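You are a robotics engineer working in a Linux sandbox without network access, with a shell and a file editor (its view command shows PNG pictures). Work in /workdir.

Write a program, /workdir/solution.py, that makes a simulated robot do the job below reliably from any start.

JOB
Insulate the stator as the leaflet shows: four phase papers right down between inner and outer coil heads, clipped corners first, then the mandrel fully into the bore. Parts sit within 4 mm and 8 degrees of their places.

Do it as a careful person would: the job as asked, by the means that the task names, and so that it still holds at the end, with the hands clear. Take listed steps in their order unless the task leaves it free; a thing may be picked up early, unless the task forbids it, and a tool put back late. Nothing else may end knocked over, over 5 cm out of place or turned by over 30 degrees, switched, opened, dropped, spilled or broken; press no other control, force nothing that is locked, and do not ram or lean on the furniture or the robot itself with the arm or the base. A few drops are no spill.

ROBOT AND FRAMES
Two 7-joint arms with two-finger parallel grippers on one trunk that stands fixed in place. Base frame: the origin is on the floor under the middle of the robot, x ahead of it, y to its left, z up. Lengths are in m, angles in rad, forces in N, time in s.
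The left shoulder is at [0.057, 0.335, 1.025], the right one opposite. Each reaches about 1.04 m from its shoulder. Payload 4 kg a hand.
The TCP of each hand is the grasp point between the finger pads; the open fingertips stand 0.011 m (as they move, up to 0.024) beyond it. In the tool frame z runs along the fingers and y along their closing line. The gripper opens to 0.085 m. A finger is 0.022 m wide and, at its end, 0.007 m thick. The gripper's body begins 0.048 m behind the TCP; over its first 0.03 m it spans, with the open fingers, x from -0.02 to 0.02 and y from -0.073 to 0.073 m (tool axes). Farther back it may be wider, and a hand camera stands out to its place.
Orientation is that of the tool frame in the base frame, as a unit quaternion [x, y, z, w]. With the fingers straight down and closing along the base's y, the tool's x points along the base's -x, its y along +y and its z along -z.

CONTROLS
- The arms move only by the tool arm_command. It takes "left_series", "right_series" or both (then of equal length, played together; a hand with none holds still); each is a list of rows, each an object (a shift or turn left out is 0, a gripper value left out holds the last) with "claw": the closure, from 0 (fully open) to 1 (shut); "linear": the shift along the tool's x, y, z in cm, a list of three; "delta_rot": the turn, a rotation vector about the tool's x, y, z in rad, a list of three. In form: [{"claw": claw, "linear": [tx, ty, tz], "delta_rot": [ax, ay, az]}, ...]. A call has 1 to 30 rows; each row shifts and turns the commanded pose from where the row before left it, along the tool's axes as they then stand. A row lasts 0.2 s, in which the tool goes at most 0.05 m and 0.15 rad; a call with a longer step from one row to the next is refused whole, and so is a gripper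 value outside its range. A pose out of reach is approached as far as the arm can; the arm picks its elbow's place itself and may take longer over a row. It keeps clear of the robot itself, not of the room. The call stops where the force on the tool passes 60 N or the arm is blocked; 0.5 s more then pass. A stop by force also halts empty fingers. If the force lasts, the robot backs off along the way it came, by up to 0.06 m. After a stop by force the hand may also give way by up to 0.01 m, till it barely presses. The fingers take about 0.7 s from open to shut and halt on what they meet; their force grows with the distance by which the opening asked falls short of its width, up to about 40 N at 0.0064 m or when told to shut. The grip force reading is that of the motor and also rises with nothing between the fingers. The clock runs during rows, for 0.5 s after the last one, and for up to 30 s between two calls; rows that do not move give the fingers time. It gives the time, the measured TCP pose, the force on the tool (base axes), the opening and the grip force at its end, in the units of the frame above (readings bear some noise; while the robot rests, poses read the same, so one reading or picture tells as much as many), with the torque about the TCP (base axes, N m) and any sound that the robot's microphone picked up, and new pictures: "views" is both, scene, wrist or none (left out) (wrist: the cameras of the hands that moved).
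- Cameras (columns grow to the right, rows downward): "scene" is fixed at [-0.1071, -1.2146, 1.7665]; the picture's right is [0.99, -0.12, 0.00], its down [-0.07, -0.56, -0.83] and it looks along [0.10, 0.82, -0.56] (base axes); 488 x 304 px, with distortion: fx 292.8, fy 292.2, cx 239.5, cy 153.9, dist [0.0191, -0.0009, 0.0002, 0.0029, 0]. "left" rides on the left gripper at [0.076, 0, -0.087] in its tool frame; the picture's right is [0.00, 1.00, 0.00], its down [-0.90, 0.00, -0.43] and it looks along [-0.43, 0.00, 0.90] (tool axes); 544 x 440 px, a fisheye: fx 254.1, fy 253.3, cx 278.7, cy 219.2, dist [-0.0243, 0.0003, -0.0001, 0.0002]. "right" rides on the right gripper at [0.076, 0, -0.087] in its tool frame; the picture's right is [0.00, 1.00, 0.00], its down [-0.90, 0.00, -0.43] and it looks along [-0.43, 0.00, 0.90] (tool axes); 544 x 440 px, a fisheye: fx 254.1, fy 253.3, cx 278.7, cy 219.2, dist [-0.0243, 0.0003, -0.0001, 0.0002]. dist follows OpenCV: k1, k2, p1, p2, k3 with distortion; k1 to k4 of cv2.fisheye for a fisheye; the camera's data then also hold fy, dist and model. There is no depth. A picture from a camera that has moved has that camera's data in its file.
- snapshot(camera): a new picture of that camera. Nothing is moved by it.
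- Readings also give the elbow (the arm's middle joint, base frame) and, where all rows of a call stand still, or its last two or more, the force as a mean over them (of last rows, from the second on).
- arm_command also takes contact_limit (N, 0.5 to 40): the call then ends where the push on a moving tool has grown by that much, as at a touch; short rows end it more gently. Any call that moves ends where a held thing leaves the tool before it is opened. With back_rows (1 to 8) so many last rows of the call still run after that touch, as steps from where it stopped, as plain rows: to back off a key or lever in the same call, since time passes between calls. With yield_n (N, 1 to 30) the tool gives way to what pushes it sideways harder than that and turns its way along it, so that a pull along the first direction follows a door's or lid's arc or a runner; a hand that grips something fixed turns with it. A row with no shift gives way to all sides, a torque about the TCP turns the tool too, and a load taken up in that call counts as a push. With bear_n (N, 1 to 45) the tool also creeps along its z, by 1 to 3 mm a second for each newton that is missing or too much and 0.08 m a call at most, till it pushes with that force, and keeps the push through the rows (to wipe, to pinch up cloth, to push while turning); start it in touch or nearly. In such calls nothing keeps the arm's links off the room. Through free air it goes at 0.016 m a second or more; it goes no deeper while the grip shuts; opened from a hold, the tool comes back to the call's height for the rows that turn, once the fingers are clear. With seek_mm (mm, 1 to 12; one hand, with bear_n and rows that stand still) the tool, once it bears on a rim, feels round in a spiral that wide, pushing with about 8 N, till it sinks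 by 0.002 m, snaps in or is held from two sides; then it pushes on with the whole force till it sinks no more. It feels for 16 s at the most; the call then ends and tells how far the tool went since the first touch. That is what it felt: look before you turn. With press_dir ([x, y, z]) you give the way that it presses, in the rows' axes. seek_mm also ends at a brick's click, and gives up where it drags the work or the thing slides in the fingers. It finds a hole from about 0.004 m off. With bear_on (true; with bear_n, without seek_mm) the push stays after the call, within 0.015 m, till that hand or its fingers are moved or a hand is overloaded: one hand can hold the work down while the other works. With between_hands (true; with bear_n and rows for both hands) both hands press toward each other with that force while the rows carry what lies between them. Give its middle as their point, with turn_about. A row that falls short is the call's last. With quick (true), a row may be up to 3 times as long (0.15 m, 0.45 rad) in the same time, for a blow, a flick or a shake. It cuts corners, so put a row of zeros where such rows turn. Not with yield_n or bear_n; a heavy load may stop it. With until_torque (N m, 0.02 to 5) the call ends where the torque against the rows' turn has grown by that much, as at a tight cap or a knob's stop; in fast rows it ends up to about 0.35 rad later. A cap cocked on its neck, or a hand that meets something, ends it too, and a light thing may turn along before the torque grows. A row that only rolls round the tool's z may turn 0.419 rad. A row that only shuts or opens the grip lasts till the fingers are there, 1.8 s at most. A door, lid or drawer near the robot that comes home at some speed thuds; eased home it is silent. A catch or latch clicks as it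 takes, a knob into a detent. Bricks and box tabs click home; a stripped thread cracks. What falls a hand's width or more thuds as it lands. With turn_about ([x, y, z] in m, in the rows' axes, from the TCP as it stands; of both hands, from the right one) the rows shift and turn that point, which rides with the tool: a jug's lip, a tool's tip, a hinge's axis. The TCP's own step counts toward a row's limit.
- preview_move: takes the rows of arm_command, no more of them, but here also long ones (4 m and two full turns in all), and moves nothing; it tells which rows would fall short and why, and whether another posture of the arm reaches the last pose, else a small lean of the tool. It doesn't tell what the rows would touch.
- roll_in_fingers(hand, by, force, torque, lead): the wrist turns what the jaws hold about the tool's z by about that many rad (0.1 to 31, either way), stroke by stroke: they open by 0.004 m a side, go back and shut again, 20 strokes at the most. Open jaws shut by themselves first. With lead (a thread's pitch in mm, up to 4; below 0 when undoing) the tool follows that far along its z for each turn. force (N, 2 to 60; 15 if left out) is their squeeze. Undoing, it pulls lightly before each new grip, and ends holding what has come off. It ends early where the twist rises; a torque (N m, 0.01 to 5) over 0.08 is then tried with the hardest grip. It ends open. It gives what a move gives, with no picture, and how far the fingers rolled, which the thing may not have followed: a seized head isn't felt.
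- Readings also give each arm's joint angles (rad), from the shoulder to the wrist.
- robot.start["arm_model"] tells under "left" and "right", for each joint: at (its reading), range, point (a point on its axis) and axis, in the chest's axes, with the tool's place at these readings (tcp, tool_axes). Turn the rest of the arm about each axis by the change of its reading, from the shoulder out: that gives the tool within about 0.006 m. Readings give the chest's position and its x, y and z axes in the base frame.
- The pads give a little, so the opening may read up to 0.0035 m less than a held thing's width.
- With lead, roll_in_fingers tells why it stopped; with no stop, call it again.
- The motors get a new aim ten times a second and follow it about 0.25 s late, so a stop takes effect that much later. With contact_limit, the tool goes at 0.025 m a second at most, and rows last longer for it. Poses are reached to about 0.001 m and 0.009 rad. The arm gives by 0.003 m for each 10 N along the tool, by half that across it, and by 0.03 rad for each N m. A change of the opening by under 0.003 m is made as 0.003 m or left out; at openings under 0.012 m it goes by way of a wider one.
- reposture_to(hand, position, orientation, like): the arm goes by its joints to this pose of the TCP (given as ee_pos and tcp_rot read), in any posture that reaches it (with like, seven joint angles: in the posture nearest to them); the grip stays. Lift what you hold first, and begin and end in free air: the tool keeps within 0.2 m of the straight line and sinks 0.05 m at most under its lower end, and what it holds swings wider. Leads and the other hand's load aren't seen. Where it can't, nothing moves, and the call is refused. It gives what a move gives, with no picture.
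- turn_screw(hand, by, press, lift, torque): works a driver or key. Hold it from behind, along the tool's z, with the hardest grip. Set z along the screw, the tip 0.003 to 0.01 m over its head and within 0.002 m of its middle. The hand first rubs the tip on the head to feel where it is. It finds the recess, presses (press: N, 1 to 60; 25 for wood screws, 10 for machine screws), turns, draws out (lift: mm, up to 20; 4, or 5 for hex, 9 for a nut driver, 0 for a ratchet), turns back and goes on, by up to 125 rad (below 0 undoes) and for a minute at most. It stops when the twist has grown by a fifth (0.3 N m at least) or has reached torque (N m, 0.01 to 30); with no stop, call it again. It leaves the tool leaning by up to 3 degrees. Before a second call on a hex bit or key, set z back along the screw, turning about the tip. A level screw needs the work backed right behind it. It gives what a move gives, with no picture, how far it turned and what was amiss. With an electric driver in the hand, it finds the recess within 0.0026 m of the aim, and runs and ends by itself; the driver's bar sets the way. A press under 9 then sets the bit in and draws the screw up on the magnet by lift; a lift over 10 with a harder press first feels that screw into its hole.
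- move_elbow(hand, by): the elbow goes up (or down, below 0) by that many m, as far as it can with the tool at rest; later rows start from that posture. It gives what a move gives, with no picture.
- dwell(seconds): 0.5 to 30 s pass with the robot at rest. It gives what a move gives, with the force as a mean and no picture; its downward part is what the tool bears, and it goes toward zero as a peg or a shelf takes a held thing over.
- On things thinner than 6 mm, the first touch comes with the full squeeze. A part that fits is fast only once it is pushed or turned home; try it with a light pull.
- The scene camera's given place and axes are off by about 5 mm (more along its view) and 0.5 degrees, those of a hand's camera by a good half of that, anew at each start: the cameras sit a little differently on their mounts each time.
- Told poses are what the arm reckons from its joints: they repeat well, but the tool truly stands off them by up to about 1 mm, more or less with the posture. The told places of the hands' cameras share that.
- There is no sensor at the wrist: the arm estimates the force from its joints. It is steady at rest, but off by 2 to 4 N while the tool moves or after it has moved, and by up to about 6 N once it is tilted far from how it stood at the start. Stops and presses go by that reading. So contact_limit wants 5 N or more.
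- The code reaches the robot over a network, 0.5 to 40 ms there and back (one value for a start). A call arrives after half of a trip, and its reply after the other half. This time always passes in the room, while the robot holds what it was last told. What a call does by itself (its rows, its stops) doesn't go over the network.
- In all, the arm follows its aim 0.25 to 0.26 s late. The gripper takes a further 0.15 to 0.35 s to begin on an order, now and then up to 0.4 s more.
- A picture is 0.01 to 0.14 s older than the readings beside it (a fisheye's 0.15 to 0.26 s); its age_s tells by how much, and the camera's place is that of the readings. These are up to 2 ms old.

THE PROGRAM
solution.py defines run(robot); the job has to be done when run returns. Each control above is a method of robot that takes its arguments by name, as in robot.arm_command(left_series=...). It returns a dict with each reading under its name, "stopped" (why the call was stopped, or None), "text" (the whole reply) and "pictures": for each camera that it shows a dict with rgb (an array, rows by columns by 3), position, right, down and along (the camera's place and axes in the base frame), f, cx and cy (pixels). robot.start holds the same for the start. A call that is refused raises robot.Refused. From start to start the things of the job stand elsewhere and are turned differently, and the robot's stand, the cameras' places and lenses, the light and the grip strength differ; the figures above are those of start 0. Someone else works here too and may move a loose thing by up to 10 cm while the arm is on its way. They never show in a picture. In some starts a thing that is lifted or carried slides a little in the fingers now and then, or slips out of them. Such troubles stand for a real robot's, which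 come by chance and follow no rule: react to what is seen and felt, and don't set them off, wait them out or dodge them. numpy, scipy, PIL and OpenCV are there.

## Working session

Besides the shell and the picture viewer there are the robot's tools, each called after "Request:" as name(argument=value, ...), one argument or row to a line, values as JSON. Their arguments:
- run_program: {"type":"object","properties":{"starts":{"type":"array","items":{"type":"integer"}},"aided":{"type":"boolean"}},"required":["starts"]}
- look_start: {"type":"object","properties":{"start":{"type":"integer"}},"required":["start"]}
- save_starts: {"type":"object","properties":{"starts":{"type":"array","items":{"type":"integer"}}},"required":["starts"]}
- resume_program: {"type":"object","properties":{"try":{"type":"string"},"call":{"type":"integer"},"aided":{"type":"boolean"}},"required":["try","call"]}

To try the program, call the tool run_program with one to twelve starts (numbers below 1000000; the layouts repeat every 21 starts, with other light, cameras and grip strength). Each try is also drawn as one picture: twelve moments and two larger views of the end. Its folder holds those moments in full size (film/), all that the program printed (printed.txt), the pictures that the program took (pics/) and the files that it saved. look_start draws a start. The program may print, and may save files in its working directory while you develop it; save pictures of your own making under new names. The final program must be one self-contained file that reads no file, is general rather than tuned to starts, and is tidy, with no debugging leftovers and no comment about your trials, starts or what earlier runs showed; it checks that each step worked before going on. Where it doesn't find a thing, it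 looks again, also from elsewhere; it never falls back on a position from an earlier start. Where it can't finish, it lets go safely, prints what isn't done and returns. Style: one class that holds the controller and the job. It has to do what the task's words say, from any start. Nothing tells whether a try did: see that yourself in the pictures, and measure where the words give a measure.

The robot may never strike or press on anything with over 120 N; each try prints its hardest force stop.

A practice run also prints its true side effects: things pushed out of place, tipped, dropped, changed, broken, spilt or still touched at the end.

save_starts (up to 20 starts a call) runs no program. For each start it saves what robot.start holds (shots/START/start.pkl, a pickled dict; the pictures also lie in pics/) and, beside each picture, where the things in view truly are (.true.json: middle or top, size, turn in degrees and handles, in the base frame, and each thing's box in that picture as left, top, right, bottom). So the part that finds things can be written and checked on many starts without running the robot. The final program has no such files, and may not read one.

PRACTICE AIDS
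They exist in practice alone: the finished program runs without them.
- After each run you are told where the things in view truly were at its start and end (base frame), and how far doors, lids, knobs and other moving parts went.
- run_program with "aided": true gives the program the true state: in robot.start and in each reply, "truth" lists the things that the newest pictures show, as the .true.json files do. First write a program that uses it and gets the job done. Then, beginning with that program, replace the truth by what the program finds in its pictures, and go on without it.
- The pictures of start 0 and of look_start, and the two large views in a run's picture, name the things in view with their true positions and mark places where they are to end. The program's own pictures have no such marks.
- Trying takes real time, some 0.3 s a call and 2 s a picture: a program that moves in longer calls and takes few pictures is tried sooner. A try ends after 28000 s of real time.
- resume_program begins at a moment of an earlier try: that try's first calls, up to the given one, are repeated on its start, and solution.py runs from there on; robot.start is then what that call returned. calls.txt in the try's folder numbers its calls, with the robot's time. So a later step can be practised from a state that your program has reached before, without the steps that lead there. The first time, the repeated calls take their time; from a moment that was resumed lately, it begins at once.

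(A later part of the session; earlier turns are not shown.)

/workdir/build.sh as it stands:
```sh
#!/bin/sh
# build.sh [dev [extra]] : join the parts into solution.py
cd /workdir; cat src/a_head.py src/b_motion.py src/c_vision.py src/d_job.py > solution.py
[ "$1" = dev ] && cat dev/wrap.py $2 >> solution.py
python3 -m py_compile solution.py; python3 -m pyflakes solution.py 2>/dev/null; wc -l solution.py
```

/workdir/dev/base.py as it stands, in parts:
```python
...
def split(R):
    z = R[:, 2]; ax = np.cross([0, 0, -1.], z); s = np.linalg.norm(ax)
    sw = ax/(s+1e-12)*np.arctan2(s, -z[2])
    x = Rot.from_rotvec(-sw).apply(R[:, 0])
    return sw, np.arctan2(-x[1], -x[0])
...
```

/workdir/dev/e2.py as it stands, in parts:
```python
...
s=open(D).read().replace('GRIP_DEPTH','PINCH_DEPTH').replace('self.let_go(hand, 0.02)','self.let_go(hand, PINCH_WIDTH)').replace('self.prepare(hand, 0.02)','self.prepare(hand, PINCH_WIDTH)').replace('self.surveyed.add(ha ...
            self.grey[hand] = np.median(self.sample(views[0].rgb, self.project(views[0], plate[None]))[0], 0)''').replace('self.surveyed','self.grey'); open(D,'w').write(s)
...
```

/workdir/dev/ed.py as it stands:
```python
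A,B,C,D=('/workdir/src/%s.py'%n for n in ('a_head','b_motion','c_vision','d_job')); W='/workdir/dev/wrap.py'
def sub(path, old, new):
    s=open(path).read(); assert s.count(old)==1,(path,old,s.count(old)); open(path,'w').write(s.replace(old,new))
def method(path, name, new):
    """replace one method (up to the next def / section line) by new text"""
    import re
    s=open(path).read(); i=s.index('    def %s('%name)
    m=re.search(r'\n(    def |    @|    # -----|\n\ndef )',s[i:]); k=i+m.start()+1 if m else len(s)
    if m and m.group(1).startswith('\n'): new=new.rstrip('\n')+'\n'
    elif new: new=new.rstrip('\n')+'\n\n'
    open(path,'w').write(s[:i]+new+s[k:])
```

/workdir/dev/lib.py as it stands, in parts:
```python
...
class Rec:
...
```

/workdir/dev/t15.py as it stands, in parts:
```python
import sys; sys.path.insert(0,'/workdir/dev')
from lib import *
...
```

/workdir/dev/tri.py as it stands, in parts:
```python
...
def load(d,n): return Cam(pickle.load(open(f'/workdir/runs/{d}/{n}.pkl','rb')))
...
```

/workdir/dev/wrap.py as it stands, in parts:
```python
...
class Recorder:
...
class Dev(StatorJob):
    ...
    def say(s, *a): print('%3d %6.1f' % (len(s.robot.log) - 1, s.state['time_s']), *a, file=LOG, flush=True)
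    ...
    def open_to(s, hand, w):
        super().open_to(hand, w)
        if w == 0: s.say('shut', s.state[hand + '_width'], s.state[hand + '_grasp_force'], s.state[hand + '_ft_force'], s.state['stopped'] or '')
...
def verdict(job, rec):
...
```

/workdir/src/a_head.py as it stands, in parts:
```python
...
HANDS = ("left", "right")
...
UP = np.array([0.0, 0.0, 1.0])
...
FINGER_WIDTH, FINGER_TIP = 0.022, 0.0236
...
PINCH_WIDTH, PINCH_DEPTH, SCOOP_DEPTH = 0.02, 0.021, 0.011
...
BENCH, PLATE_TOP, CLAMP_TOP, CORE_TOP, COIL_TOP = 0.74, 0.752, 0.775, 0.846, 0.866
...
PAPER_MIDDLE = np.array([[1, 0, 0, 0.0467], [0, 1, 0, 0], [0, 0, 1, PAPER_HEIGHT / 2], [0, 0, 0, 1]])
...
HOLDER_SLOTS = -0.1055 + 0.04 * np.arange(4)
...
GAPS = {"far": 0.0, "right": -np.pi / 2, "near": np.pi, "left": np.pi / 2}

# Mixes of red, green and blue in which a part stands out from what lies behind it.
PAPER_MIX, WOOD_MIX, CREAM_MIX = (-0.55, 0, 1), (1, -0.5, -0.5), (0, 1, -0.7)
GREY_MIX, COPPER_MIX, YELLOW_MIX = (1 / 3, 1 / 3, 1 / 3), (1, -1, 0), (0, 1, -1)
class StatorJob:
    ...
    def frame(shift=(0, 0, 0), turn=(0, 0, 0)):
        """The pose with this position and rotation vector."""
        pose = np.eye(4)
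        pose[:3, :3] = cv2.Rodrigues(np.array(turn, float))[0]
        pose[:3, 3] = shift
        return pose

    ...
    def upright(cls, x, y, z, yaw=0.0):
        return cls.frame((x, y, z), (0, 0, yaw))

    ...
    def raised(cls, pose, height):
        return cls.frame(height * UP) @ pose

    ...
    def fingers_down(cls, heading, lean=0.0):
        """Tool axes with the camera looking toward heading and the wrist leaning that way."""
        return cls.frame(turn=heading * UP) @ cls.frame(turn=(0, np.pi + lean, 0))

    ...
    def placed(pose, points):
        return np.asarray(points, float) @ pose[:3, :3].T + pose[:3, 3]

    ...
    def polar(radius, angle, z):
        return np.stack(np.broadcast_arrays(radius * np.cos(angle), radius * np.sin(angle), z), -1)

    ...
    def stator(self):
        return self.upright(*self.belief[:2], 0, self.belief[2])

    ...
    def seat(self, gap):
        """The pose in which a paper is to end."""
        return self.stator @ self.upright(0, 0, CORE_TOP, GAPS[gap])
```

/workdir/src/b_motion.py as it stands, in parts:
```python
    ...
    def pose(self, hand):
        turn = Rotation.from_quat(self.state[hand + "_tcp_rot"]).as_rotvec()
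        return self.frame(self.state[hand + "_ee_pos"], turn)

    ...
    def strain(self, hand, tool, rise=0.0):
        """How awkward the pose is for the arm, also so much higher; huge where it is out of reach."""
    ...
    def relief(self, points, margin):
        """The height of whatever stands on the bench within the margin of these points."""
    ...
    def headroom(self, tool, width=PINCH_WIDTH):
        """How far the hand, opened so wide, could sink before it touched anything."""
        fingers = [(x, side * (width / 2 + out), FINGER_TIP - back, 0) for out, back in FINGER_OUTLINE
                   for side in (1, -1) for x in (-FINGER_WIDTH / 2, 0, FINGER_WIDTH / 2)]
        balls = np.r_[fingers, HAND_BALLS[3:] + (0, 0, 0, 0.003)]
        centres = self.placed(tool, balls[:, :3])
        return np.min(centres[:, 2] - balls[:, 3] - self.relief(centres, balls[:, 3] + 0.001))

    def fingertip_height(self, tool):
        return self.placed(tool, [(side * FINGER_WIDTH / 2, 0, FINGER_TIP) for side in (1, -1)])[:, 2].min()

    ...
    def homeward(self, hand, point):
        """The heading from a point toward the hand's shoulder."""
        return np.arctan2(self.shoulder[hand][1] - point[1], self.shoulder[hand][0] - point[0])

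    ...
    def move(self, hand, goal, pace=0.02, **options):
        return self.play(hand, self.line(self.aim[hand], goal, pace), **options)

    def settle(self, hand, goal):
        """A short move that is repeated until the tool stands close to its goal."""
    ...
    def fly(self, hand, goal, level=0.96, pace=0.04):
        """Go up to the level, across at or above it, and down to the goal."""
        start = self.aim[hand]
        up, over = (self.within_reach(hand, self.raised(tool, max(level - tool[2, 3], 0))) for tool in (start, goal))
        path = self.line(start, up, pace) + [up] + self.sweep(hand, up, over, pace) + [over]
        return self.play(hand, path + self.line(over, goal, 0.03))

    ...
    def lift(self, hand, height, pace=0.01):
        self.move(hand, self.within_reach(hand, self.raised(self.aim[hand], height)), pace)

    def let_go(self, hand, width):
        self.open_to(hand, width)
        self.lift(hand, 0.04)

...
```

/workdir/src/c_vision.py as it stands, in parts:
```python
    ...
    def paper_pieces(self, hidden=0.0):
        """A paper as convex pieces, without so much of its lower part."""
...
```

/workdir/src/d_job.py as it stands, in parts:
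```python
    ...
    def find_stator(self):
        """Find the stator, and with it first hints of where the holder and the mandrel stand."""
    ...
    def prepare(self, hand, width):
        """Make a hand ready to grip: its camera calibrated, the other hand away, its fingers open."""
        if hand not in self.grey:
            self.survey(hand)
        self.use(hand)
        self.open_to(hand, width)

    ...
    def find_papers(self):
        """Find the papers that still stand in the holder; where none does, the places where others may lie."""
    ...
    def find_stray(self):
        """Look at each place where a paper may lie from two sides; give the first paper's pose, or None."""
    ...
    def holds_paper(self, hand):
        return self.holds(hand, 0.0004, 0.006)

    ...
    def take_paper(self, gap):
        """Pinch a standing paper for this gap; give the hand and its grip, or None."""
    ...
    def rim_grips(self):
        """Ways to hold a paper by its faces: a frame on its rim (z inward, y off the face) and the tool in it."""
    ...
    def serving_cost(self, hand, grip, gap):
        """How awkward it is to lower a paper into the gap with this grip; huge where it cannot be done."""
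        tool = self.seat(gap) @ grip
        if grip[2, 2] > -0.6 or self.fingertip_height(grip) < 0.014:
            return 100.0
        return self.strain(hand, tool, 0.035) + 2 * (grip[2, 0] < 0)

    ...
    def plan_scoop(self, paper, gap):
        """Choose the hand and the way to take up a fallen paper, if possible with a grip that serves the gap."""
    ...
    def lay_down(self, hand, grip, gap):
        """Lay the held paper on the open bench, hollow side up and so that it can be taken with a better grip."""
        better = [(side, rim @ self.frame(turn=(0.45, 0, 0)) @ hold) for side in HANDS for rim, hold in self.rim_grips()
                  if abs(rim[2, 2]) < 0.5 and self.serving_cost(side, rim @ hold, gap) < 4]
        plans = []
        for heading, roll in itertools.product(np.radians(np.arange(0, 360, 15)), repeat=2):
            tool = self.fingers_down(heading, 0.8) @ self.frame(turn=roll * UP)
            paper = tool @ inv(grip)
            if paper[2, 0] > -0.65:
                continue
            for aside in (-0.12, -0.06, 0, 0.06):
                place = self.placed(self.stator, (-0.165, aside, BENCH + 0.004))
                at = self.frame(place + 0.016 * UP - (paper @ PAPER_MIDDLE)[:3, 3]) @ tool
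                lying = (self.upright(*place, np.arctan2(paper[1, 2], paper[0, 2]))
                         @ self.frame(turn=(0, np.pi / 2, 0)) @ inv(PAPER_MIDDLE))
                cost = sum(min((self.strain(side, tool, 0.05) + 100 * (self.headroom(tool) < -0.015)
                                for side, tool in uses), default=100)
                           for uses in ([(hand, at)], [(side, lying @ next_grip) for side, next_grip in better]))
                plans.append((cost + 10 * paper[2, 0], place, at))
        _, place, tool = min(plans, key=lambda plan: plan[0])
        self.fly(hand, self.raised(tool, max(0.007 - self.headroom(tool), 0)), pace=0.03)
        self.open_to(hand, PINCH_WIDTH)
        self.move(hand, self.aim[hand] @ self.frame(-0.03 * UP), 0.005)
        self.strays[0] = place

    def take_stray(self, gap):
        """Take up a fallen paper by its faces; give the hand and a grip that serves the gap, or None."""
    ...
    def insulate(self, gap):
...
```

```bash
cd /workdir && python3 - <<'EOF'
import sys; sys.path.insert(0,'/workdir/dev')
from ed import *
sub(D,'if paper[2, 0] > -0.65:','if paper[2, 0] > -0.45:')
EOF
OMP_NUM_THREADS=1 python3 dev/t15.py
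```

```text
 0 [0.663 0.11  0.751] up[ 1.  -0.2  0. ] left tip[ 48. -15.   8.] dir[0.4 0.9 0. ] serve 100 | z[ 0.8  0.1 -0.6] push[ 7.  1. 21.] strain 0.0 0s
      lay [0.506 0.041 0.76 ] up[-0.9 -0.3  0. ] strain 0.0 1s -> left tip[45. 22. 24.] dir[ 0.3 -0.7 -0.6] serve 0 z[ 0.7  0.3 -0.6] push[ 4. 16.  6.] strain 0.0
 1 [0.606 0.066 0.753] up[-0.9  0.   0.5] left tip[48. 15. 32.] dir[ 0.4 -0.9  0. ] serve 100 | z[-0.3 -0.7 -0.7] push[-12.  -3.   9.] strain 0.0 0s
      lay [0.506 0.041 0.76 ] up[-0.9  0.3 -0. ] strain 0.0 1s -> left tip[45. 22. 24.] dir[ 0.3 -0.7 -0.6] serve 0 z[ 0.7  0.3 -0.6] push[ 4. 16.  6.] strain 0.0
 2 [0.565 0.191 0.773] up[ 0. -0.  1.] left tip[ 50. -10.  29.] dir[ 0.  -0.3 -0.9] serve 0 | z[-0.1 -0.3 -0.9] push[ 4. -2.  0.] strain 0.0 0s
 3 [0.589 0.126 0.753] up[-0.9  0.2 -0.4] right tip[ 45. -22.  16.] dir[0.3 0.7 0.6] serve 100 | z[ 0.8 -0.3 -0.5] push[ 4. -2.  8.] strain 0.0 0s
      lay [ 0.506 -0.079  0.76 ] up[-0.9 -0.3 -0.3] strain 0.0 1s -> right tip[48. 15.  8.] dir[ 0.4 -0.9  0. ] serve 100 z[ 0.4 -0.4 -0.8] push[ 11. -13.   6.] strain 0.0
 4 [0.782 0.239 0.743] up[-1.   0.1  0. ] a fallen paper cannot be taken up
 5 [0.831 0.161 0.745] up[-1.  0.  0.] left tip[ 45. -22.  24.] dir[ 0.3  0.7 -0.6] serve 222 | z[ 0.3 -0.8 -0.6] push[ -8. -13.   5.] strain 1.0 0s
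      lay [0.606 0.089 0.76 ] up[-0.9 -0.3  0.3] strain 0.0 1s -> left tip[45. 22. 24.] dir[ 0.3 -0.7 -0.6] serve 0 z[ 0.7  0.3 -0.6] push[ 3. 17.  6.] strain 0.0
 6 [0.652 0.265 0.773] up[0. 0. 1.] left tip[50.  7. 32.] dir[ 0.2 -0.6 -0.8] serve 0 | z[ 0.  -0.6 -0.8] push[4. 0. 0.] strain 0.0 0s
 7 [0.7   0.146 0.745] up[-1. -0.  0.] left tip[45. 22. 24.] dir[ 0.3 -0.7 -0.6] serve 0 | z[ 0.7  0.3 -0.6] push[ 4. 15.  5.] strain 0.0 0s
 8 [0.643 0.208 0.751] up[1.  0.2 0. ] right tip[50. -8. 32.] dir[ 0.  -0.6 -0.8] serve 0 | z[ 0.8  0.2 -0.5] push[ 7.  2. 16.] strain 1.1 0s
 9 [ 0.713 -0.361  0.766] up[-1.  0.  0.] right tip[ 45. -22.  16.] dir[0.3 0.7 0.6] serve 100 | z[ 0.7 -0.3 -0.7] push[12.  8. 14.] strain 0.2 0s
      lay [ 0.364 -0.42   0.76 ] up[-0.9 -0.3 -0.3] strain 0.0 1s -> left tip[45. 22. 24.] dir[ 0.3 -0.7 -0.6] serve 2 z[-0.2 -0.7 -0.6] push[ 11. -13.   6.] strain 0.0
10 [ 0.725 -0.436  0.767] up[-1.  -0.1  0.1] right tip[45. 22. 40.] dir[ 0.3 -0.7  0.6] serve 100 | z[ 0.2 -0.8 -0.6] push[-7. -8. 14.] strain 0.0 0s
      lay [ 0.448 -0.335  0.76 ] up[-0.9  0.3 -0.3] strain 0.5 1s -> left tip[45. 22. 24.] dir[ 0.3 -0.7 -0.6] serve 2 z[ 0.7 -0.3 -0.6] push[14. 10.  6.] strain 0.0
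11 [ 0.709 -0.461  0.764] up[ 1.  -0.1 -0. ] right tip[50.  8.  4.] dir[0.  0.6 0.8] serve 100 | z[-0.  -0.8 -0.6] push[ 6. -8. 20.] strain 0.0 0s
      lay [ 0.364 -0.42   0.76 ] up[-0.7 -0.4 -0.5] strain 0.0 0s -> left tip[45. 22. 24.] dir[ 0.3 -0.7 -0.6] serve 2 z[-0.2 -0.7 -0.6] push[ 11. -13.   6.] strain 0.0
12 [ 0.667 -0.403  0.755] up[-0.6 -0.   0.8] right tip[ 45. -23.  32.] dir[-0.2 -0.6 -0.8] serve 0 | z[-0.2 -0.8 -0.5] push[-8. -0.  5.] strain 2.3 0s
13 [0.751 0.214 0.745] up[-1.  0.  0.] left tip[ 45. -22.  24.] dir[ 0.3  0.7 -0.6] serve 195 | z[ 0.1 -0.8 -0.6] push[-10. -11.   5.] strain 0.8 0s
      lay [ 0.557 -0.042  0.76 ] up[-0.9 -0.3  0.3] strain 0.0 1s -> left tip[45. 22. 24.] dir[ 0.3 -0.7 -0.6] serve 0 z[ 0.8  0.1 -0.6] push[ 7. 15.  6.] strain 0.0
14 [0.614 0.161 0.745] up[-1.   0.1  0. ] left tip[ 46. -19.  42.] dir[0.4 0.9 0.3] serve 100 | z[ 0.3 -0.6 -0.7] push[14. -8.  6.] strain 0.0 0s
      lay [0.555 0.138 0.76 ] up[-0.9 -0.4 -0.1] strain 0.0 1s -> left tip[45. 22. 24.] dir[ 0.3 -0.7 -0.6] serve 0 z[ 0.7  0.4 -0.6] push[ 2. 17.  6.] strain 0.0
15 [0.62  0.194 0.748] up[ 1.  -0.1 -0. ] left tip[50.  8.  4.] dir[0.  0.6 0.8] serve 100 | z[ 0.6  0.6 -0.6] push[ 1. 14. 17.] strain 0.0 0s
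      lay [0.555 0.138 0.76 ] up[-0.7 -0.4 -0.5] strain 0.0 0s -> left tip[45. 22. 24.] dir[ 0.3 -0.7 -0.6] serve 0 z[ 0.2  0.7 -0.6] push[-11.  13.   6.] strain 0.0
16 [0.642 0.218 0.762] up[-0.7 -0.2 -0.7] right tip[ 48. -15.   8.] dir[0.4 0.9 0. ] serve 100 | z[ 0.8 -0.1 -0.5] push[ 1. -6.  4.] strain 0.3 0s
      lay [0.556 0.018 0.76 ] up[-0.9 -0.4 -0.2] strain 0.6 1s -> left tip[45. 22. 24.] dir[ 0.3 -0.7 -0.6] serve 0 z[ 0.5  0.6 -0.6] push[-6. 16.  6.] strain 0.0
17 [0.73  0.218 0.784] up[-0. -0.  1.] left tip[ 50. -10.  29.] dir[ 0.  -0.3 -0.9] serve 0 | z[ 0.2 -0.3 -0.9] push[-4. -2.  0.] strain 0.0 0s
18 none
19 [0.627 0.038 0.749] up[-0.9  0.2  0.3] right tip[ 46. -19.  22.] dir[ 0.4  0.9 -0.3] serve 100 | z[ 0.6 -0.2 -0.7] push[12. -4. 11.] strain 0.0 0s
      lay [ 0.504 -0.01   0.76 ] up[-0.9 -0.4  0.1] strain 0.0 1s -> left tip[45. 22. 24.] dir[ 0.3 -0.7 -0.6] serve 0 z[ 0.6  0.5 -0.6] push[-2. 17.  6.] strain 0.0
20 [ 0.577 -0.047  0.746] up[-1.   0.3  0. ] a fallen paper cannot be taken up
21 [0.634 0.08  0.753] up[-0.9  0.  -0.5] left tip[46. 19. 18.] dir[ 0.4 -0.9  0.3] serve 100 | z[ 0.1 -0.5 -0.9] push[ 10. -14.   5.] strain 0.0 0s
      lay [ 0.504 -0.06   0.76 ] up[-0.9  0.3 -0.2] strain 0.3 1s -> left tip[45. 22. 24.] dir[ 0.3 -0.7 -0.6] serve 2 z[ 0.1 -0.8 -0.6] push[15. -8.  6.] strain 3.0
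22 [0.518 0.024 0.768] up[1. 0. 0.] a fallen paper cannot be taken up
23 [0.603 0.007 0.752] up[-0.9 -0.3 -0.3] left tip[45. 25.  7.] dir[-0.1  0.3  0.9] serve 100 | z[-0.1 -0.8 -0.6] push[-7. -8. 10.] strain 0.0 0s
      lay [ 0.504 -0.12   0.768] up[-0.5 -0.6 -0.6] strain 0.0 0s -> right tip[48. 15.  8.] dir[ 0.4 -0.9  0. ] serve 100 z[ 0.2 -0.5 -0.8] push[  6. -16.   6.] strain 0.0
```

```bash
cd /workdir && cat > dev/e3.py <<'EOF'
import sys; sys.path.insert(0,'/workdir/dev')
from ed import *
method(D,'scoop_poses','''    def scoop(self, rim, hold, tip):
        """A cost and the tool poses between which a finger slides under a rim and tips the paper so far, or None."""
        upper = np.sign(rim[2, 1])
        tipping, hinge = self.frame(turn=(upper * tip, 0, 0)), self.frame(0.025 * UP)
        start = rim @ tipping @ self.frame((0, upper * (PINCH_WIDTH / 2 - 0.004), 0)) @ hold
        end = rim @ hinge @ tipping @ inv(hinge) @ self.frame((0, upper * PINCH_WIDTH / 2, 0)) @ hold
        inward = (rim @ tipping)[:3, 2]
        if start[2, 2] > -0.5:
            return None
        short = max((-0.001 - self.headroom(start)) / max(-inward[2], 0.1), SCOOP_DEPTH - 0.012 / max(tip, 0.1), 0)
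        start = self.frame(-short * inward) @ start
        end = self.raised(end, np.clip(-0.001 - self.headroom(end), 0, 0.004))
        if short > SCOOP_DEPTH - 0.002 or min(map(self.headroom, (start, end, start @ inv(hinge)))) < -0.0015:
            return None
        wedge = ((np.arcsin(-inward[2]) - 0.85) / 0.1) ** 2
        return (tip / 0.4) ** 2 + (2 + wedge) * short / SCOOP_DEPTH + abs(hold[0, 2]), start, end
''')
method(D,'plan_scoop','''    def plan_scoop(self, paper, grips, tips):
        """The cheapest way to take up a fallen paper: its cost, the hand, the grip and the scoop's poses."""
        plans = [(100.0, None, None, None, None)]
        for (rim, hold, costs), tip in itertools.product(grips, tips):
            if scoop := self.scoop(paper @ rim, hold, tip):
                cost, start, end = scoop
                plans += [(cost + costs[hand] + self.strain(hand, start, 0.05), hand, rim @ hold, start, end)
                          for hand in costs]
        return min(plans, key=lambda plan: plan[0])

    def nudge(self, paper):
        """Push a paper that no finger can get under toward more room."""
        middle = (paper @ PAPER_MIDDLE)[:3, 3]
        low, high = np.percentile(self.placed(paper, self.paper_pieces())[..., 2], (0, 95))
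        plans = []
        for way in self.polar(1.0, np.radians(np.arange(0, 360, 20)), 0):
            ahead = middle + np.outer((0.025, 0.045, 0.065, 0.085), way)
            blocked = 60 * np.sum(self.relief(ahead, 0.02) > low + 0.004) + 4 * way @ self.stator[:3, 0]
            for hand, turn, lean in itertools.product(HANDS, (-0.8, 0, 0.8), (0.1, 0.45, 0.8)):
                tool = self.fingers_down(self.homeward(hand, middle) + turn, lean) @ self.frame(-FINGER_TIP * UP)
                path = [self.frame(middle + along * way) @ tool for along in np.linspace(-0.042, 0.018, 7)]
                path = [self.raised(at, -min(self.headroom(at, 0) for at in path)) for at in path]
                if self.fingertip_height(path[0]) < high - 0.002:
                    plans.append((blocked + lean + sum(self.strain(hand, at, 0.05) for at in path[::6]), hand, path))
        cost, hand, path = min(plans, key=lambda plan: plan[0], default=(np.inf, None, None))
        if cost > 150:
            raise RuntimeError("a fallen paper cannot be taken up")
        self.prepare(hand, 0)
        if self.fly(hand, self.raised(path[0], 0.015)):
            self.move(hand, path[0], 0.003, contact_limit=8)
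            self.move(hand, path[-1], 0.004, contact_limit=8)
        self.strays[0] = self.placed(self.pose(hand), FINGER_TIP * UP) + 0.4 * (path[-1] - path[0])[:3, 3]
        self.lift(hand, 0.04)
''')
method(D,'lay_down','''    def lay_down(self, hand, grip, grips):
        """Lay the held paper on the open bench, hollow side up and turned so that one of these grips can take it."""
        plans = []
        for heading, roll in itertools.product(np.radians(np.arange(0, 360, 20)), repeat=2):
            tool = self.fingers_down(heading, 0.8) @ self.frame(turn=roll * UP)
            paper = tool @ inv(grip) @ PAPER_MIDDLE
            if paper[2, 0] > -0.45:
                continue
            for place in self.placed(self.stator, [(-0.17, y, BENCH + 0.004) for y in (-0.12, -0.06, 0, 0.06)]):
                at = self.frame(place + 0.016 * UP - paper[:3, 3]) @ tool
                lying = self.upright(*place, np.arctan2(paper[1, 2], paper[0, 2])) @ self.frame(turn=(0, np.pi / 2, 0))
                cost = self.strain(hand, at, 0.05) + 10 * paper[2, 0] + 100 * (self.headroom(at, 0.03) < -0.01)
                if cost < 50 and self.relief(place[None], 0.035)[0] == BENCH:
                    plans.append((cost + self.plan_scoop(lying @ inv(PAPER_MIDDLE), grips, [0.45])[0], place, at))
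        if not plans:
            raise RuntimeError("there is no room to lay a fallen paper down")
        _, self.strays[0], tool = min(plans, key=lambda plan: plan[0])
        self.fly(hand, self.raised(tool, max(0.002 - self.headroom(tool), 0)), pace=0.03)
        self.open_to(hand, PINCH_WIDTH)
        self.move(hand, self.aim[hand] @ self.frame(-0.03 * UP), 0.005)
''')
method(D,'take_stray','''    def take_stray(self, gap):
        """Take up a fallen paper by its faces; give the hand and a grip that serves the gap, or None."""
        paper = self.find_stray()
        if paper is None:
            return None
        grips = [(rim, hold, {hand: min(self.serving_cost(hand, rim @ hold, gap), 6) for hand in HANDS})
                 for rim, hold in self.rim_grips()]
        _, hand, grip, start, end = self.plan_scoop(paper, grips, np.arange(0, 1.25, 0.11))
        if hand is None:
            self.nudge(paper)
            return None
        self.prepare(hand, PINCH_WIDTH)
        before = start @ self.frame(-0.025 * UP)
        if self.fly(hand, before) and self.settle(hand, before):
            self.move(hand, start, 0.003, contact_limit=8)
            self.move(hand, end, 0.002, contact_limit=12)
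            self.open_to(hand, 0)
            self.taken_at = self.pose(hand)
            self.lift(hand, 0.02, 0.005)
        if not self.holds_paper(hand):
            self.let_go(hand, PINCH_WIDTH)
        elif self.serving_cost(hand, grip, gap) < 20:
            self.strays.pop(0)
            return hand, grip
        else:
            self.lay_down(hand, grip, [choice for choice in grips if min(choice[2].values()) < 6])
        return None
''')
method(W,'plan_scoop','''    def plan_scoop(s, paper, grips, tips):
        r = super().plan_scoop(paper, grips, tips); g = r[2]
        if len(tips) > 1:
            s.say('NOTE stray', (paper @ PAPER_MIDDLE)[:3, 3], 'up', paper[2, :3].round(2), 'yaw %.0f' % np.degrees(np.arctan2(paper[1, 2], paper[0, 2])))
            s.cases = getattr(s, 'cases', []) + [(paper, s.holder, s.mandrel, s.belief.copy(), 'left')]
            if r[1]: s.say('NOTE scoop %.1f' % r[0], r[1], 'tip', (s.placed(g, (0, 0, FINGER_TIP)) * 1000).round(), 'dir', g[:3, 2].round(1), 'serve %.0f' % s.serving_cost(r[1], g, 'left'), 'z', r[3][:3, 2].round(1), 'push', ((r[4] - r[3])[:3, 3] * 1000).round())
        return r
    def nudge(s, paper):
        super().nudge(paper); s.say('NOTE nudged to', s.strays[0])
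''')
EOF
python3 dev/e3.py; cat > dev/t15.py <<'EOF'
import sys; sys.path.insert(0,'/workdir/dev')
from lib import *
from multiprocessing import Pool
R=pickle.load(open('/workdir/dev/cases.pkl','rb'))
j=Rec('023_start0').job
def one(k):
    p,j.holder,j.mandrel,j.belief,gap=R[k]
    if p is None: return '%d none'%k
    grips=[(rim,hold,{h:min(j.serving_cost(h,rim@hold,gap),6) for h in HANDS}) for rim,hold in j.rim_grips()]; tips=np.arange(0,1.25,0.11)
    t0=time.time(); o='%2d up%s '%(k,p[2,:3].round(1))
    got=[]; j.fly=lambda h,t,**k: got.append(t); j.prepare=j.lift=j.open_to=j.move=lambda *a,**k:None; j.strays=[0]
    try:
        c,h,g,a,b=j.plan_scoop(p,grips,tips)
        if h is None: j.nudge(p); return o+'nudge from %s %.0fs'%((j.placed(got[0],FINGER_TIP*UP)-(p@PAPER_MIDDLE)[:3,3]).round(3),time.time()-t0)
        sv=j.serving_cost(h,g,gap); o+='%.1f %s serve %.0f push%s'%(c,h,sv,((b-a)[:3,3]*1000).round())
        if sv>=20:
            j.lay_down(h,g,[c for c in grips if min(c[2].values())<6]); P=got[0]@inv(g)
            lying=j.upright(*j.strays[0],np.arctan2(P[1,2],P[0,2]))@j.frame(turn=(0,np.pi/2,0))@inv(PAPER_MIDDLE)
            o+=' | lay %s up%s strain %.1f'%((P@PAPER_MIDDLE)[:3,3].round(3),P[2,:3].round(1),j.strain(h,got[0]))
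            c,h,g,a,b=j.plan_scoop(lying,grips,tips); o+=' -> %.1f %s serve %.0f'%(c,h,j.serving_cost(h,g,gap))
    except RuntimeError as e: o+=str(e)
    return o+' %.0fs'%(time.time()-t0)
cv2.setNumThreads(1)
with Pool(2) as p: print('\n'.join(p.map(one,range(len(R)))))
EOF
OMP_NUM_THREADS=1 python3 dev/t15.py
```

```text
 0 up[ 1.  -0.2  0. ] 10.5 left serve 100 push[ 7.  1. 21.] | lay [0.501 0.041 0.76 ] up[-0.9 -0.4  0.1] strain 0.0 -> 5.2 left serve 0 1s
 1 up[-0.9  0.   0.5] 7.7 left serve 100 push[-12.  -3.   9.] | lay [0.501 0.041 0.76 ] up[-0.9  0.4 -0.1] strain 0.0 -> 10.5 left serve 100 1s
 2 up[ 0. -0.  1.] 0.3 left serve 0 push[ 4. -2.  0.] 0s
 3 up[-0.9  0.2 -0.4] 6.9 right serve 100 push[ 4. -2.  8.] | lay [ 0.501 -0.139  0.76 ] up[-0.9 -0.3 -0.4] strain 0.0 -> 10.4 right serve 5 1s
 4 up[-1.   0.1  0. ] 23.4 left serve 100 push[ 17. -14.   8.] | lay [0.548 0.141 0.76 ] up[-0.9 -0.4  0.1] strain 0.0 -> 6.3 left serve 0 1s
 5 up[-1.  0.  0.] 10.5 left serve 222 push[ -8. -13.   5.] | lay [0.6   0.029 0.76 ] up[-0.9 -0.3  0.4] strain 0.0 -> 5.5 left serve 0 1s
 6 up[0. 0. 1.] 0.6 left serve 0 push[4. 0. 0.] 0s
 7 up[-1. -0.  0.] 3.4 left serve 0 push[ 4. 15.  5.] 0s
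 8 up[1.  0.2 0. ] 3.7 right serve 0 push[ 7.  2. 16.] 0s
 9 up[-1.  0.  0.] 9.6 right serve 100 push[12.  8. 14.] | lay [ 0.402 -0.374  0.76 ] up[-0.9 -0.3 -0.4] strain 0.0 -> 10.5 left serve 100 2s
10 up[-1.  -0.1  0.1] 8.5 right serve 100 push[-7. -8. 14.] | lay [ 0.445 -0.332  0.76 ] up[-0.9  0.3 -0.4] strain 0.0 -> 10.5 right serve 100 1s
11 up[ 1.  -0.1 -0. ] 10.4 right serve 100 push[ 6. -8. 20.] | lay [ 0.402 -0.374  0.76 ] up[-0.7 -0.5 -0.5] strain 0.0 -> 10.5 right serve 100 1s
12 up[-0.6 -0.   0.8] 3.2 right serve 0 push[-8. -0.  5.] 0s
13 up[-1.  0.  0.] 10.2 left serve 195 push[-10. -11.   5.] | lay [0.55  0.138 0.76 ] up[-0.9 -0.3  0.4] strain 0.0 -> 9.6 right serve 4 1s
14 up[-1.   0.1  0. ] 10.2 left serve 100 push[14. -8.  6.] | lay [0.55  0.138 0.76 ] up[-0.9 -0.4 -0.1] strain 0.0 -> 5.2 left serve 0 1s
15 up[ 1.  -0.1 -0. ] 11.5 left serve 100 push[ 1. 14. 17.] | lay [0.55  0.138 0.76 ] up[-0.7 -0.4 -0.6] strain 0.0 -> 5.2 left serve 0 1s
16 up[-0.7 -0.2 -0.7] 6.3 right serve 100 push[ 1. -6.  4.] | lay [ 0.552 -0.042  0.76 ] up[-0.9 -0.4  0.1] strain 0.0 -> 10.5 right serve 100 1s
17 up[-0. -0.  1.] 0.3 left serve 0 push[-4. -2.  0.] 0s
18 none
19 up[-0.9  0.2  0.3] 9.2 right serve 100 push[12. -4. 11.] | lay [ 0.499 -0.13   0.76 ] up[-0.9 -0.4  0.1] strain 0.0 -> 5.2 left serve 0 1s
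20 up[-1.   0.3  0. ] 14.8 left serve 0 push[-23.  19.   3.] 0s
21 up[-0.9  0.  -0.5] 9.7 left serve 100 push[ 10. -14.   5.] | lay [ 0.499 -0.06   0.76 ] up[-0.9  0.4 -0.1] strain 0.0 -> 10.5 left serve 100 1s
22 up[1. 0. 0.] 8.1 left serve 0 push[17.  6. 15.] 0s
23 up[-0.9 -0.3 -0.3] 8.4 left serve 100 push[-7. -8. 10.] | lay [ 0.499 -0.06   0.76 ] up[-0.6 -0.3 -0.7] strain 0.0 -> 10.2 right serve 5 1s
```

```bash
cd /workdir && cat > dev/e4.py <<'EOF'
import sys; sys.path.insert(0,'/workdir/dev')
from ed import *
sub(D,'''        grips = [(rim, hold, {hand: min(self.serving_cost(hand, rim @ hold, gap), 6) for hand in HANDS})
                 for rim, hold in self.rim_grips()]
        _, hand, grip, start, end = self.plan_scoop(paper, grips, np.arange(0, 1.25, 0.11))
''','''        grips = [(min(self.serving_cost(hand, rim @ hold, gap), REGRIP_COST), hand, rim, hold)
                 for hand in HANDS for rim, hold in self.rim_grips()]
        _, hand, grip, start, end = self.plan_scoop(paper, grips, np.arange(0, 1.25, 0.11))
''')
sub(D,'''        elif self.serving_cost(hand, grip, gap) < 20:''','''        elif self.serving_cost(hand, grip, gap) < REGRIP_COST:''')
sub(D,'''[choice for choice in grips if min(choice[2].values()) < 6]''','''[choice for choice in grips if choice[0] < REGRIP_COST]''')
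sub(D,'''        for (rim, hold, costs), tip in itertools.product(grips, tips):
            if scoop := self.scoop(paper @ rim, hold, tip):
                cost, start, end = scoop
                plans += [(cost + costs[hand] + self.strain(hand, start, 0.05), hand, rim @ hold, start, end)
                          for hand in costs]
''','''        for (grip_cost, hand, rim, hold), tip in itertools.product(grips, tips):
            if scoop := self.scoop(paper @ rim, hold, tip):
                cost, start, end = scoop
                plans.append((grip_cost + cost + self.strain(hand, start, 0.05), hand, rim @ hold, start, end))
''')
sub(D,'''        for heading, roll in itertools.product(np.radians(np.arange(0, 360, 20)), repeat=2):
            tool = self.fingers_down(heading, 0.8) @''','''        turns = np.radians(np.arange(0, 360, 20))
        for heading, lean, roll in itertools.product(turns, (0.5, 0.8), turns):
            tool = self.fingers_down(heading, lean) @''')
sub(D,'''                at = self.frame(place + 0.016 * UP - paper[:3, 3]) @ tool
''','''                at = self.frame(place + 0.02 * UP - paper[:3, 3]) @ tool
''')
sub(D,'''        self.fly(hand, self.raised(tool, max(0.002 - self.headroom(tool), 0)), pace=0.03)
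''','''        lowest = self.placed(tool @ inv(grip), self.paper_pieces())[..., 2].min()
        self.fly(hand, self.raised(tool, max(BENCH + 0.005 - lowest, 0.003 - self.headroom(tool))), pace=0.03)
''')
sub(A,'''
# Mixes of red''','''# What it is worth, in units of the arm's strain, not to lay a fallen paper down for a second grip.
REGRIP_COST = 12

# Mixes of red''')
EOF
python3 dev/e4.py; python3 - <<'EOF'
s=open('/workdir/dev/t15.py').read()
s=s.replace("grips=[(rim,hold,{h:min(j.serving_cost(h,rim@hold,gap),6) for h in HANDS}) for rim,hold in j.rim_grips()]","grips=[(min(j.serving_cost(h,rim@hold,gap),12),h,rim,hold) for h in HANDS for rim,hold in j.rim_grips()]").replace("if sv>=20","if sv>=12").replace("min(c[2].values())<6","c[0]<12")
open('/workdir/dev/t15.py','w').write(s)
EOF
OMP_NUM_THREADS=1 python3 dev/t15.py
```

```text
 0 up[ 1.  -0.2  0. ] 16.5 left serve 100 push[ 7.  1. 21.] | lay [0.501 0.041 0.754] up[-0.9 -0.4  0.1] strain 0.0 -> 5.2 left serve 0 3s
 1 up[-0.9  0.   0.5] 13.7 left serve 100 push[-12.  -3.   9.] | lay [0.501 0.041 0.754] up[-0.9  0.4 -0.1] strain 0.0 -> 16.5 left serve 100 3s
 2 up[ 0. -0.  1.] 0.3 left serve 0 push[ 4. -2.  0.] 1s
 3 up[-0.9  0.2 -0.4] 12.9 right serve 100 push[ 4. -2.  8.] | lay [ 0.501 -0.139  0.757] up[-0.9 -0.3 -0.4] strain 0.0 -> 10.4 right serve 5 4s
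 4 up[-1.   0.1  0. ] 29.4 left serve 100 push[ 17. -14.   8.] | lay [0.548 0.141 0.758] up[-0.9 -0.4  0.1] strain 0.0 -> 6.3 left serve 0 3s
 5 up[-1.  0.  0.] 16.5 left serve 222 push[ -8. -13.   5.] | lay [0.6   0.029 0.757] up[-0.9 -0.3  0.4] strain 0.0 -> 5.5 left serve 0 3s
 6 up[0. 0. 1.] 0.6 left serve 0 push[4. 0. 0.] 1s
 7 up[-1. -0.  0.] 3.4 left serve 0 push[ 4. 15.  5.] 1s
 8 up[1.  0.2 0. ] 3.7 right serve 0 push[ 7.  2. 16.] 0s
 9 up[-1.  0.  0.] 15.6 right serve 100 push[12.  8. 14.] | lay [ 0.402 -0.374  0.757] up[-0.9 -0.3 -0.4] strain 0.0 -> 16.5 left serve 100 3s
10 up[-1.  -0.1  0.1] 14.5 right serve 100 push[-7. -8. 14.] | lay [ 0.445 -0.332  0.757] up[-0.9  0.3 -0.4] strain 0.0 -> 16.5 right serve 100 3s
11 up[ 1.  -0.1 -0. ] 11.0 right serve 0 push[-21.   7.  22.] 0s
12 up[-0.6 -0.   0.8] 3.2 right serve 0 push[-8. -0.  5.] 1s
13 up[-1.  0.  0.] 10.2 left serve 0 push[13. 13.  7.] 1s
14 up[-1.   0.1  0. ] 16.2 left serve 100 push[14. -8.  6.] | lay [0.55  0.138 0.754] up[-0.9 -0.4 -0.1] strain 0.0 -> 5.2 left serve 0 3s
15 up[ 1.  -0.1 -0. ] 17.5 left serve 100 push[ 1. 14. 17.] | lay [0.55  0.138 0.763] up[-0.7 -0.4 -0.6] strain 0.0 -> 5.2 left serve 0 2s
16 up[-0.7 -0.2 -0.7] 12.3 right serve 100 push[ 1. -6.  4.] | lay [ 0.552 -0.042  0.754] up[-0.9 -0.4  0.1] strain 0.0 -> 11.6 right serve 6 3s
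17 up[-0. -0.  1.] 0.3 left serve 0 push[-4. -2.  0.] 1s
18 none
19 up[-0.9  0.2  0.3] 15.2 right serve 100 push[12. -4. 11.] | lay [ 0.499 -0.13   0.754] up[-0.9 -0.4  0.1] strain 0.0 -> 5.2 left serve 0 3s
20 up[-1.   0.3  0. ] 14.8 left serve 0 push[-23.  19.   3.] 1s
21 up[-0.9  0.  -0.5] 15.7 left serve 100 push[ 10. -14.   5.] | lay [ 0.499 -0.06   0.754] up[-0.9  0.4 -0.1] strain 0.0 -> 16.5 left serve 100 3s
22 up[1. 0. 0.] 8.1 left serve 0 push[17.  6. 15.] 0s
23 up[-0.9 -0.3 -0.3] 14.4 left serve 100 push[-7. -8. 10.] | lay [ 0.499 -0.06   0.764] up[-0.6 -0.3 -0.7] strain 0.0 -> 10.2 right serve 5 2s
```

```bash
cd /workdir && cat > dev/t16.py <<'EOF'
import sys; sys.path.insert(0,'/workdir/dev')
from lib import *
R=pickle.load(open('/workdir/dev/cases.pkl','rb'))
j=Rec('023_start0').job
for k in (1,9,21):
    p,j.holder,j.mandrel,j.belief,gap=R[k]
    grips=[(min(j.serving_cost(h,rim@hold,gap),12),h,rim,hold) for h in HANDS for rim,hold in j.rim_grips()]
    c,h,g,a,b=j.plan_scoop(p,grips,np.arange(0,1.25,0.11)); good=[c for c in grips if c[0]<12]
    print('case',k,j.belief[:3],h,[(round(c,1),h,(rim@hold)[:3,2].round(1).tolist(),round((rim@hold)[2,0],1)) for c,h,rim,hold in good if abs(rim[2,2])<.5])
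    for y in (-0.12,-0.06,0,0.06):
        place=j.placed(j.stator,(-0.17,y,BENCH+0.004)); row=[];rel=np.full(18,99.)
        for yaw in np.radians(np.arange(0,360,20)):
            row.append(min(99,j.plan_scoop(j.upright(*place,yaw)@j.frame(turn=(0,np.pi/2,0))@inv(PAPER_MIDDLE),good,[0.45])[0]))
        turns=np.radians(np.arange(0,360,20))
        for heading,lean,roll in itertools.product(turns,(0.5,0.8),turns):
            tool=j.fingers_down(heading,lean)@j.frame(turn=roll*UP); paper=tool@inv(g)@PAPER_MIDDLE
            if paper[2,0]>-0.45: continue
            at=j.frame(place+0.02*UP-paper[:3,3])@tool; i=int(round(np.degrees(np.arctan2(paper[1,2],paper[0,2]))/20))%18
            rel[i]=min(rel[i],j.strain(h,at,0.05)+10+10*paper[2,0]+100*(j.headroom(at,0.03)<-0.01))
        print(' scoop',y,' '.join('%2d'%v for v in row)); print(' lay  ',y,' '.join('%2d'%v for v in rel))
EOF
OMP_NUM_THREADS=1 python3 dev/t16.py
```

```text
case 1 [ 0.6708 -0.0189  0.002 ] left [(0.0, 'left', [0.3, -0.7, -0.6], 0.8), (2.0, 'left', [0.3, -0.7, -0.6], -0.8), (5.3, 'right', [0.3, -0.7, -0.6], 0.8), (5.9, 'right', [0.3, -0.7, -0.6], -0.8)]
 scoop -0.12 99 99 99 99 99 99 99 99 99 99 99 99 99 99 99 99 99 99
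 lay   -0.12  2  0  1  1  1  0  1  1  1  3  5 99  5  4  3  2  1  1
 scoop -0.06 99 99 99 99 99 99 99 99 99 99 99 99 99 99 99 99 99 99
 lay   -0.06  0  0  1  1  1  0  0  0  1  2  3  5 99  4  4  3  2  1
 scoop 0 99 99 99 99 99 99 99 99 99 99 99 99 99 99 99 99 99 99
 lay   0  0  0  1  2  0  0  0  0  0  1  2  3  5  4  3  2  2  1
 scoop 0.06 99 99 99 99 99 99 99 99 99 99 99 99 99 99 99 99 99 99
 lay   0.06  0  0  1  3  2  0  0  0  0  0  1  2  3  3  2  2  0  0
case 9 [ 0.5652 -0.4518 -0.7835] right [(1.8, 'left', [0.3, -0.7, -0.6], 0.8), (3.8, 'left', [0.3, -0.7, -0.6], -0.8), (5.5, 'right', [0.3, -0.7, -0.6], -0.8)]
 scoop -0.12 99 99 99 99 99 99 99 99 99 99 99 99 99 99 99 99 99 99
 lay   -0.12  1  1  1  1  1  2  2  2  2  1  1  1  2  5 11 10  7  4
 scoop -0.06 99 99 99 99 99 99 99 99 99 99 99 99 99 99 99 99 99 99
 lay   -0.06  2  1  1  2  2  4  4  3  1  1  1  1  2  3  7 11  8  4
 scoop 0 99 99 99 99 99 99 99 99 99 99 99 99 99 99 99 99 99 99
 lay   0  2  2  2  3  4  4  4  3  1  1  1  1  1  2  4  8  8  4
 scoop 0.06 99 99 99 99 99 99 99 99 99 99 99 99 99 99 99 99 99 99
 lay   0.06  5  3  2  4  4  4  3  2  1  1  1  1  1  1  2  5  8  4
case 21 [ 0.6694 -0.1198  0.0029] left [(0.0, 'left', [0.3, -0.7, -0.6], 0.8), (2.0, 'left', [0.3, -0.7, -0.6], -0.8), (5.0, 'right', [0.3, -0.7, -0.6], -0.8)]
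 scoop -0.12 99 99 99 99 99 99 99 99 99 99 99 99 99 99 99 99 99 99
 lay   -0.12  1  2  2  1  2  2  2  4 99 99 99 99 99  5  4  2  1  1
 scoop -0.06 99 99 99 99 99 99 99 99 99 99 99 99 99 99 99 99 99 99
 lay   -0.06  1  2  2  1  1  1  2  3  5 99 99 99 99  4  4  2  2  0
 scoop 0 99 99 99 99 99 99 99 99 99 99 99 99 99 99 99 99 99 99
 lay   0  1  2  1  1  1  1  1  2  3  5 99 99 99  4  2  2  0  0
 scoop 0.06 99 99 99 99 99 99 99 99 99 99 99 99 99 99 99 99 99 99
 lay   0.06  1  1  1  1  1  1  1  1  2  4  5 99  4  2  2  0  0  0
```

```bash
cd /workdir && cat > dev/e5.py <<'EOF'
import sys; sys.path.insert(0,'/workdir/dev')
from ed import *
method(D,'scoop','''    def scoop(self, rim, hold, tip):
        """A cost and the tool poses between which a finger slides under a rim and tips the paper so far, or None."""
        upper = np.sign(rim[2, 1])
        tipping, hinge = self.frame(turn=(upper * tip, 0, 0)), self.frame(0.025 * UP)
        on_pad = self.frame((0, upper * PINCH_WIDTH / 2, 0)) @ hold
        _, across, inward = (rim @ tipping)[:3, :3].T
        start = self.frame(self.polar(-0.005 * upper, np.arctan2(across[1], across[0]), 0)) @ rim @ tipping @ on_pad
        if start[2, 2] > -0.5:
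            return None
        short = max((-0.001 - self.headroom(start)) / max(-inward[2], 0.1), SCOOP_DEPTH - 0.012 / max(tip, 0.1), 0)
        start = self.frame(-short * inward) @ start
        end = rim @ hinge @ tipping @ inv(hinge) @ on_pad
        end = self.raised(end, np.clip(-0.001 - self.headroom(end), 0, 0.004))
        if short > SCOOP_DEPTH - 0.003 or min(map(self.headroom, (start, end, start @ inv(hinge)))) < -0.0015:
            return None
        wedge = ((np.arcsin(-inward[2]) - 0.85) / 0.1) ** 2
        return (tip / 0.4) ** 2 + (2 + wedge) * short / SCOOP_DEPTH + abs(hold[0, 2]), start, end
''')
EOF
python3 dev/e5.py; OMP_NUM_THREADS=1 python3 dev/t16.py | grep -v lay | cut -c1-100;  OMP_NUM_THREADS=1 python3 dev/t15.py
```

```text
case 1 [ 0.6708 -0.0189  0.002 ] left [(0.0, 'left', [0.3, -0.7, -0.6], 0.8), (2.0, 'left', [0.3, -0
 scoop -0.12 99 99 99  3  3  3  3  3  3  4 11  8  8 99 99 99 99 99
 scoop -0.06 99 99  3  3  4  5  3  3  3  3 11  8 99 99 99 99 99 99
 scoop 0 99 99  3  3  5  7  5  3  3  3  3  8  8 99 99 99 99 99
 scoop 0.06  3 99  7  6  8  8  8  4  3  3  3  5  8 99 99 99 99 99
case 9 [ 0.5652 -0.4518 -0.7835] right [(1.8, 'left', [0.3, -0.7, -0.6], 0.8), (3.8, 'left', [0.3, -
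 scoop -0.12 99  4  4  6  6  5  4 31 99 12  9  8  8 99 99 99 99 99
 scoop -0.06  9  4  4  5  6  5  4  7 99 14  9  8 99 99 99 99 99 99
 scoop 0  9  5  4  5  5  5  4  5 99 15  9 99 99 99 99 99 99 99
 scoop 0.06 99  5  4  4  5  5  4  4 23 15 99 99 99 99 99 99 99 99
case 21 [ 0.6694 -0.1198  0.0029] left [(0.0, 'left', [0.3, -0.7, -0.6], 0.8), (2.0, 'left', [0.3, -
 scoop -0.12 99 99 99  3  3  3  3  3  4 15 99 99 99 99 99 99 99 99
 scoop -0.06 99 99  3  3  5  3  3  3  3 16 99 99 99 99 99 99 99 99
 scoop 0 99 99 99  6  5  4  3  3  3  3 11 99 99 99 99 99 99 99
 scoop 0.06 99 99 99  3  4  5  4  3  3  3  5  8 99 99 99 99 99 99
 0 up[ 1.  -0.2  0. ] 15.7 left serve 100 push[ 9.  1. 18.] | lay [ 0.501 -0.019  0.754] up[-0.9 -0.4 -0.1] strain 0.0 -> 3.0 left serve 0 4s
 1 up[-0.9  0.   0.5] 12.6 left serve 100 push[2. 8. 4.] | lay [ 0.501 -0.019  0.754] up[-0.9 -0.4  0.1] strain 0.0 -> 3.0 left serve 0 4s
 2 up[ 0. -0.  1.] 0.3 left serve 0 push[ 4. -2.  0.] 1s
 3 up[-0.9  0.2 -0.4] 12.9 right serve 100 push[ 7. -3.  5.] | lay [ 0.501 -0.079  0.757] up[-0.9 -0.3 -0.4] strain 0.0 -> 3.0 left serve 0 4s
 4 up[-1.   0.1  0. ] 22.2 left serve 100 push[ 16. -13.   7.] | lay [0.548 0.081 0.754] up[-0.9 -0.4 -0.1] strain 0.0 -> 3.0 left serve 0 4s
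 5 up[-1.  0.  0.] 15.8 left serve 222 push[ -8. -13.   5.] | lay [0.601 0.089 0.757] up[-0.9 -0.3  0.4] strain 0.0 -> 3.0 left serve 0 3s
 6 up[0. 0. 1.] 0.6 left serve 0 push[5. 0. 0.] 1s
 7 up[-1. -0.  0.] 2.8 left serve 0 push[ 4. 14.  5.] 1s
 8 up[1.  0.2 0. ] 2.8 left serve 1 push[ 9.  4. 13.] 1s
 9 up[-1.  0.  0.] 15.9 right serve 100 push[-13.  -9.  12.] | lay [ 0.445 -0.332  0.757] up[-0.9  0.3 -0.4] strain 0.0 -> 4.8 left serve 2 4s
10 up[-1.  -0.1  0.1] 14.5 right serve 100 push[ 8. 10.  4.] | lay [ 0.36  -0.417  0.754] up[-0.9 -0.4  0.1] strain 0.0 -> 4.8 left serve 2 4s
11 up[ 1.  -0.1 -0. ] 11.1 right serve 0 push[-22.   8.  21.] 0s
12 up[-0.6 -0.   0.8] 3.4 right serve 0 push[-10.  -0.   3.] 1s
13 up[-1.  0.  0.] 5.3 left serve 0 push[12. 13.  5.] 1s
14 up[-1.   0.1  0. ] 14.8 right serve 100 push[13. -8.  5.] | lay [ 0.552 -0.042  0.754] up[-0.9 -0.4  0.1] strain 0.0 -> 3.2 left serve 0 3s
15 up[ 1.  -0.1 -0. ] 15.6 left serve 100 push[ 1. 11. 15.] | lay [0.55  0.138 0.763] up[-0.7 -0.4 -0.6] strain 0.0 -> 3.0 left serve 0 3s
16 up[-0.7 -0.2 -0.7] 12.3 right serve 100 push[ 3. -9.  3.] | lay [0.551 0.078 0.759] up[-0.8 -0.4 -0.4] strain 0.0 -> 3.0 left serve 0 4s
17 up[-0. -0.  1.] 0.3 left serve 0 push[-5. -2.  0.] 1s
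18 none
19 up[-0.9  0.2  0.3] 12.9 right serve 152 push[ 7. -0.  5.] | lay [ 0.499 -0.07   0.757] up[-0.9 -0.3  0.4] strain 0.0 -> 3.0 left serve 0 3s
20 up[-1.   0.3  0. ] 11.6 right serve 0 push[ 7. 25. 13.] 1s
21 up[-0.9  0.  -0.5] 14.5 left serve 100 push[ 12. -11.   8.] | lay [ 0.499 -0.12   0.757] up[-0.9  0.3 -0.4] strain 0.2 -> 3.1 left serve 0 3s
22 up[1. 0. 0.] 6.0 right serve 0 push[14.  5. 12.] 1s
23 up[-0.9 -0.3 -0.3] 13.6 left serve 100 push[-7. -8.  9.] | lay [ 0.499 -0.06   0.763] up[-0.5  0.1 -0.8] strain 0.4 -> 4.2 left serve 0 2s
```

```bash
cd /workdir && cat > dev/x_stray.py <<'EOF'

def run(robot):
    rec = Recorder(robot); job = s = Dev(rec); job.fits = []
    rng = np.random.default_rng(int(abs(robot.start['pictures']['left']['rgb'].astype(float).sum())) + SEED); out = []
    try:
        s.find_stator()
        for gap in list(GAPS)[:3]: s.insulate(gap)
        if not s.papers: s.find_papers()
        for k in range(COUNT):
            taken = None
            for _ in range(3):
                if k: s.papers = [s.seat('left')]
                elif not s.papers: s.find_papers()
                taken = s.take_paper('left')
                if taken: break
            hand, grip = taken; s.lift(hand, 0.04)
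            slot = s.holder @ s.frame((rng.choice(HOLDER_SLOTS) + 0.048, 0, 0)); share = rng.uniform(0.05, 0.75)
            at = (1 - share) * slot[:2, 3] + share * (s.seat('left') @ PAPER_MIDDLE)[:2, 3]
            tools = [s.upright(*at, 0.935, a) @ inv(PAPER_MIDDLE) @ grip for a in rng.uniform(0, 7, 30)]
            tool = next((t for t in tools if s.strain(hand, t) < 3), tools[0])
            s.fly(hand, tool); s.say('NOTE ---- DROP', k, at)
            s.state = rec.arm_command(**{hand + '_series': [dict(claw=0.9, linear=rng.normal(0, 0.4, 3).tolist(), delta_rot=rng.normal(0, 0.03, 3).tolist())] * 5}); s.aim[hand] = s.pose(hand)
            s.papers = []; s.strays = []; t0 = s.state['time_s']
            if 'left' not in s.todo: s.todo.insert(0, 'left')
            try: s.insulate('left')
            except RuntimeError as e: out.append('FAIL ' + str(e)); break
            out.append('ok %ds %s' % (s.state['time_s'] - t0, verdict(s, rec).split()[4][:-1])); s.say('NOTE', out[-1])
    except Exception:
        print(traceback.format_exc()[-400:])
    print(out)
    pickle.dump(dict(log=rec.log, fits=job.fits, belief=job.belief, cases=getattr(job, 'cases', [])), open('record.pkl', 'wb'))
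EOF
echo "SEED, COUNT = 1, 3" > dev/x_par.py; ./build.sh dev "dev/x_par.py dev/x_stray.py"
```

```text
1333 solution.py
```

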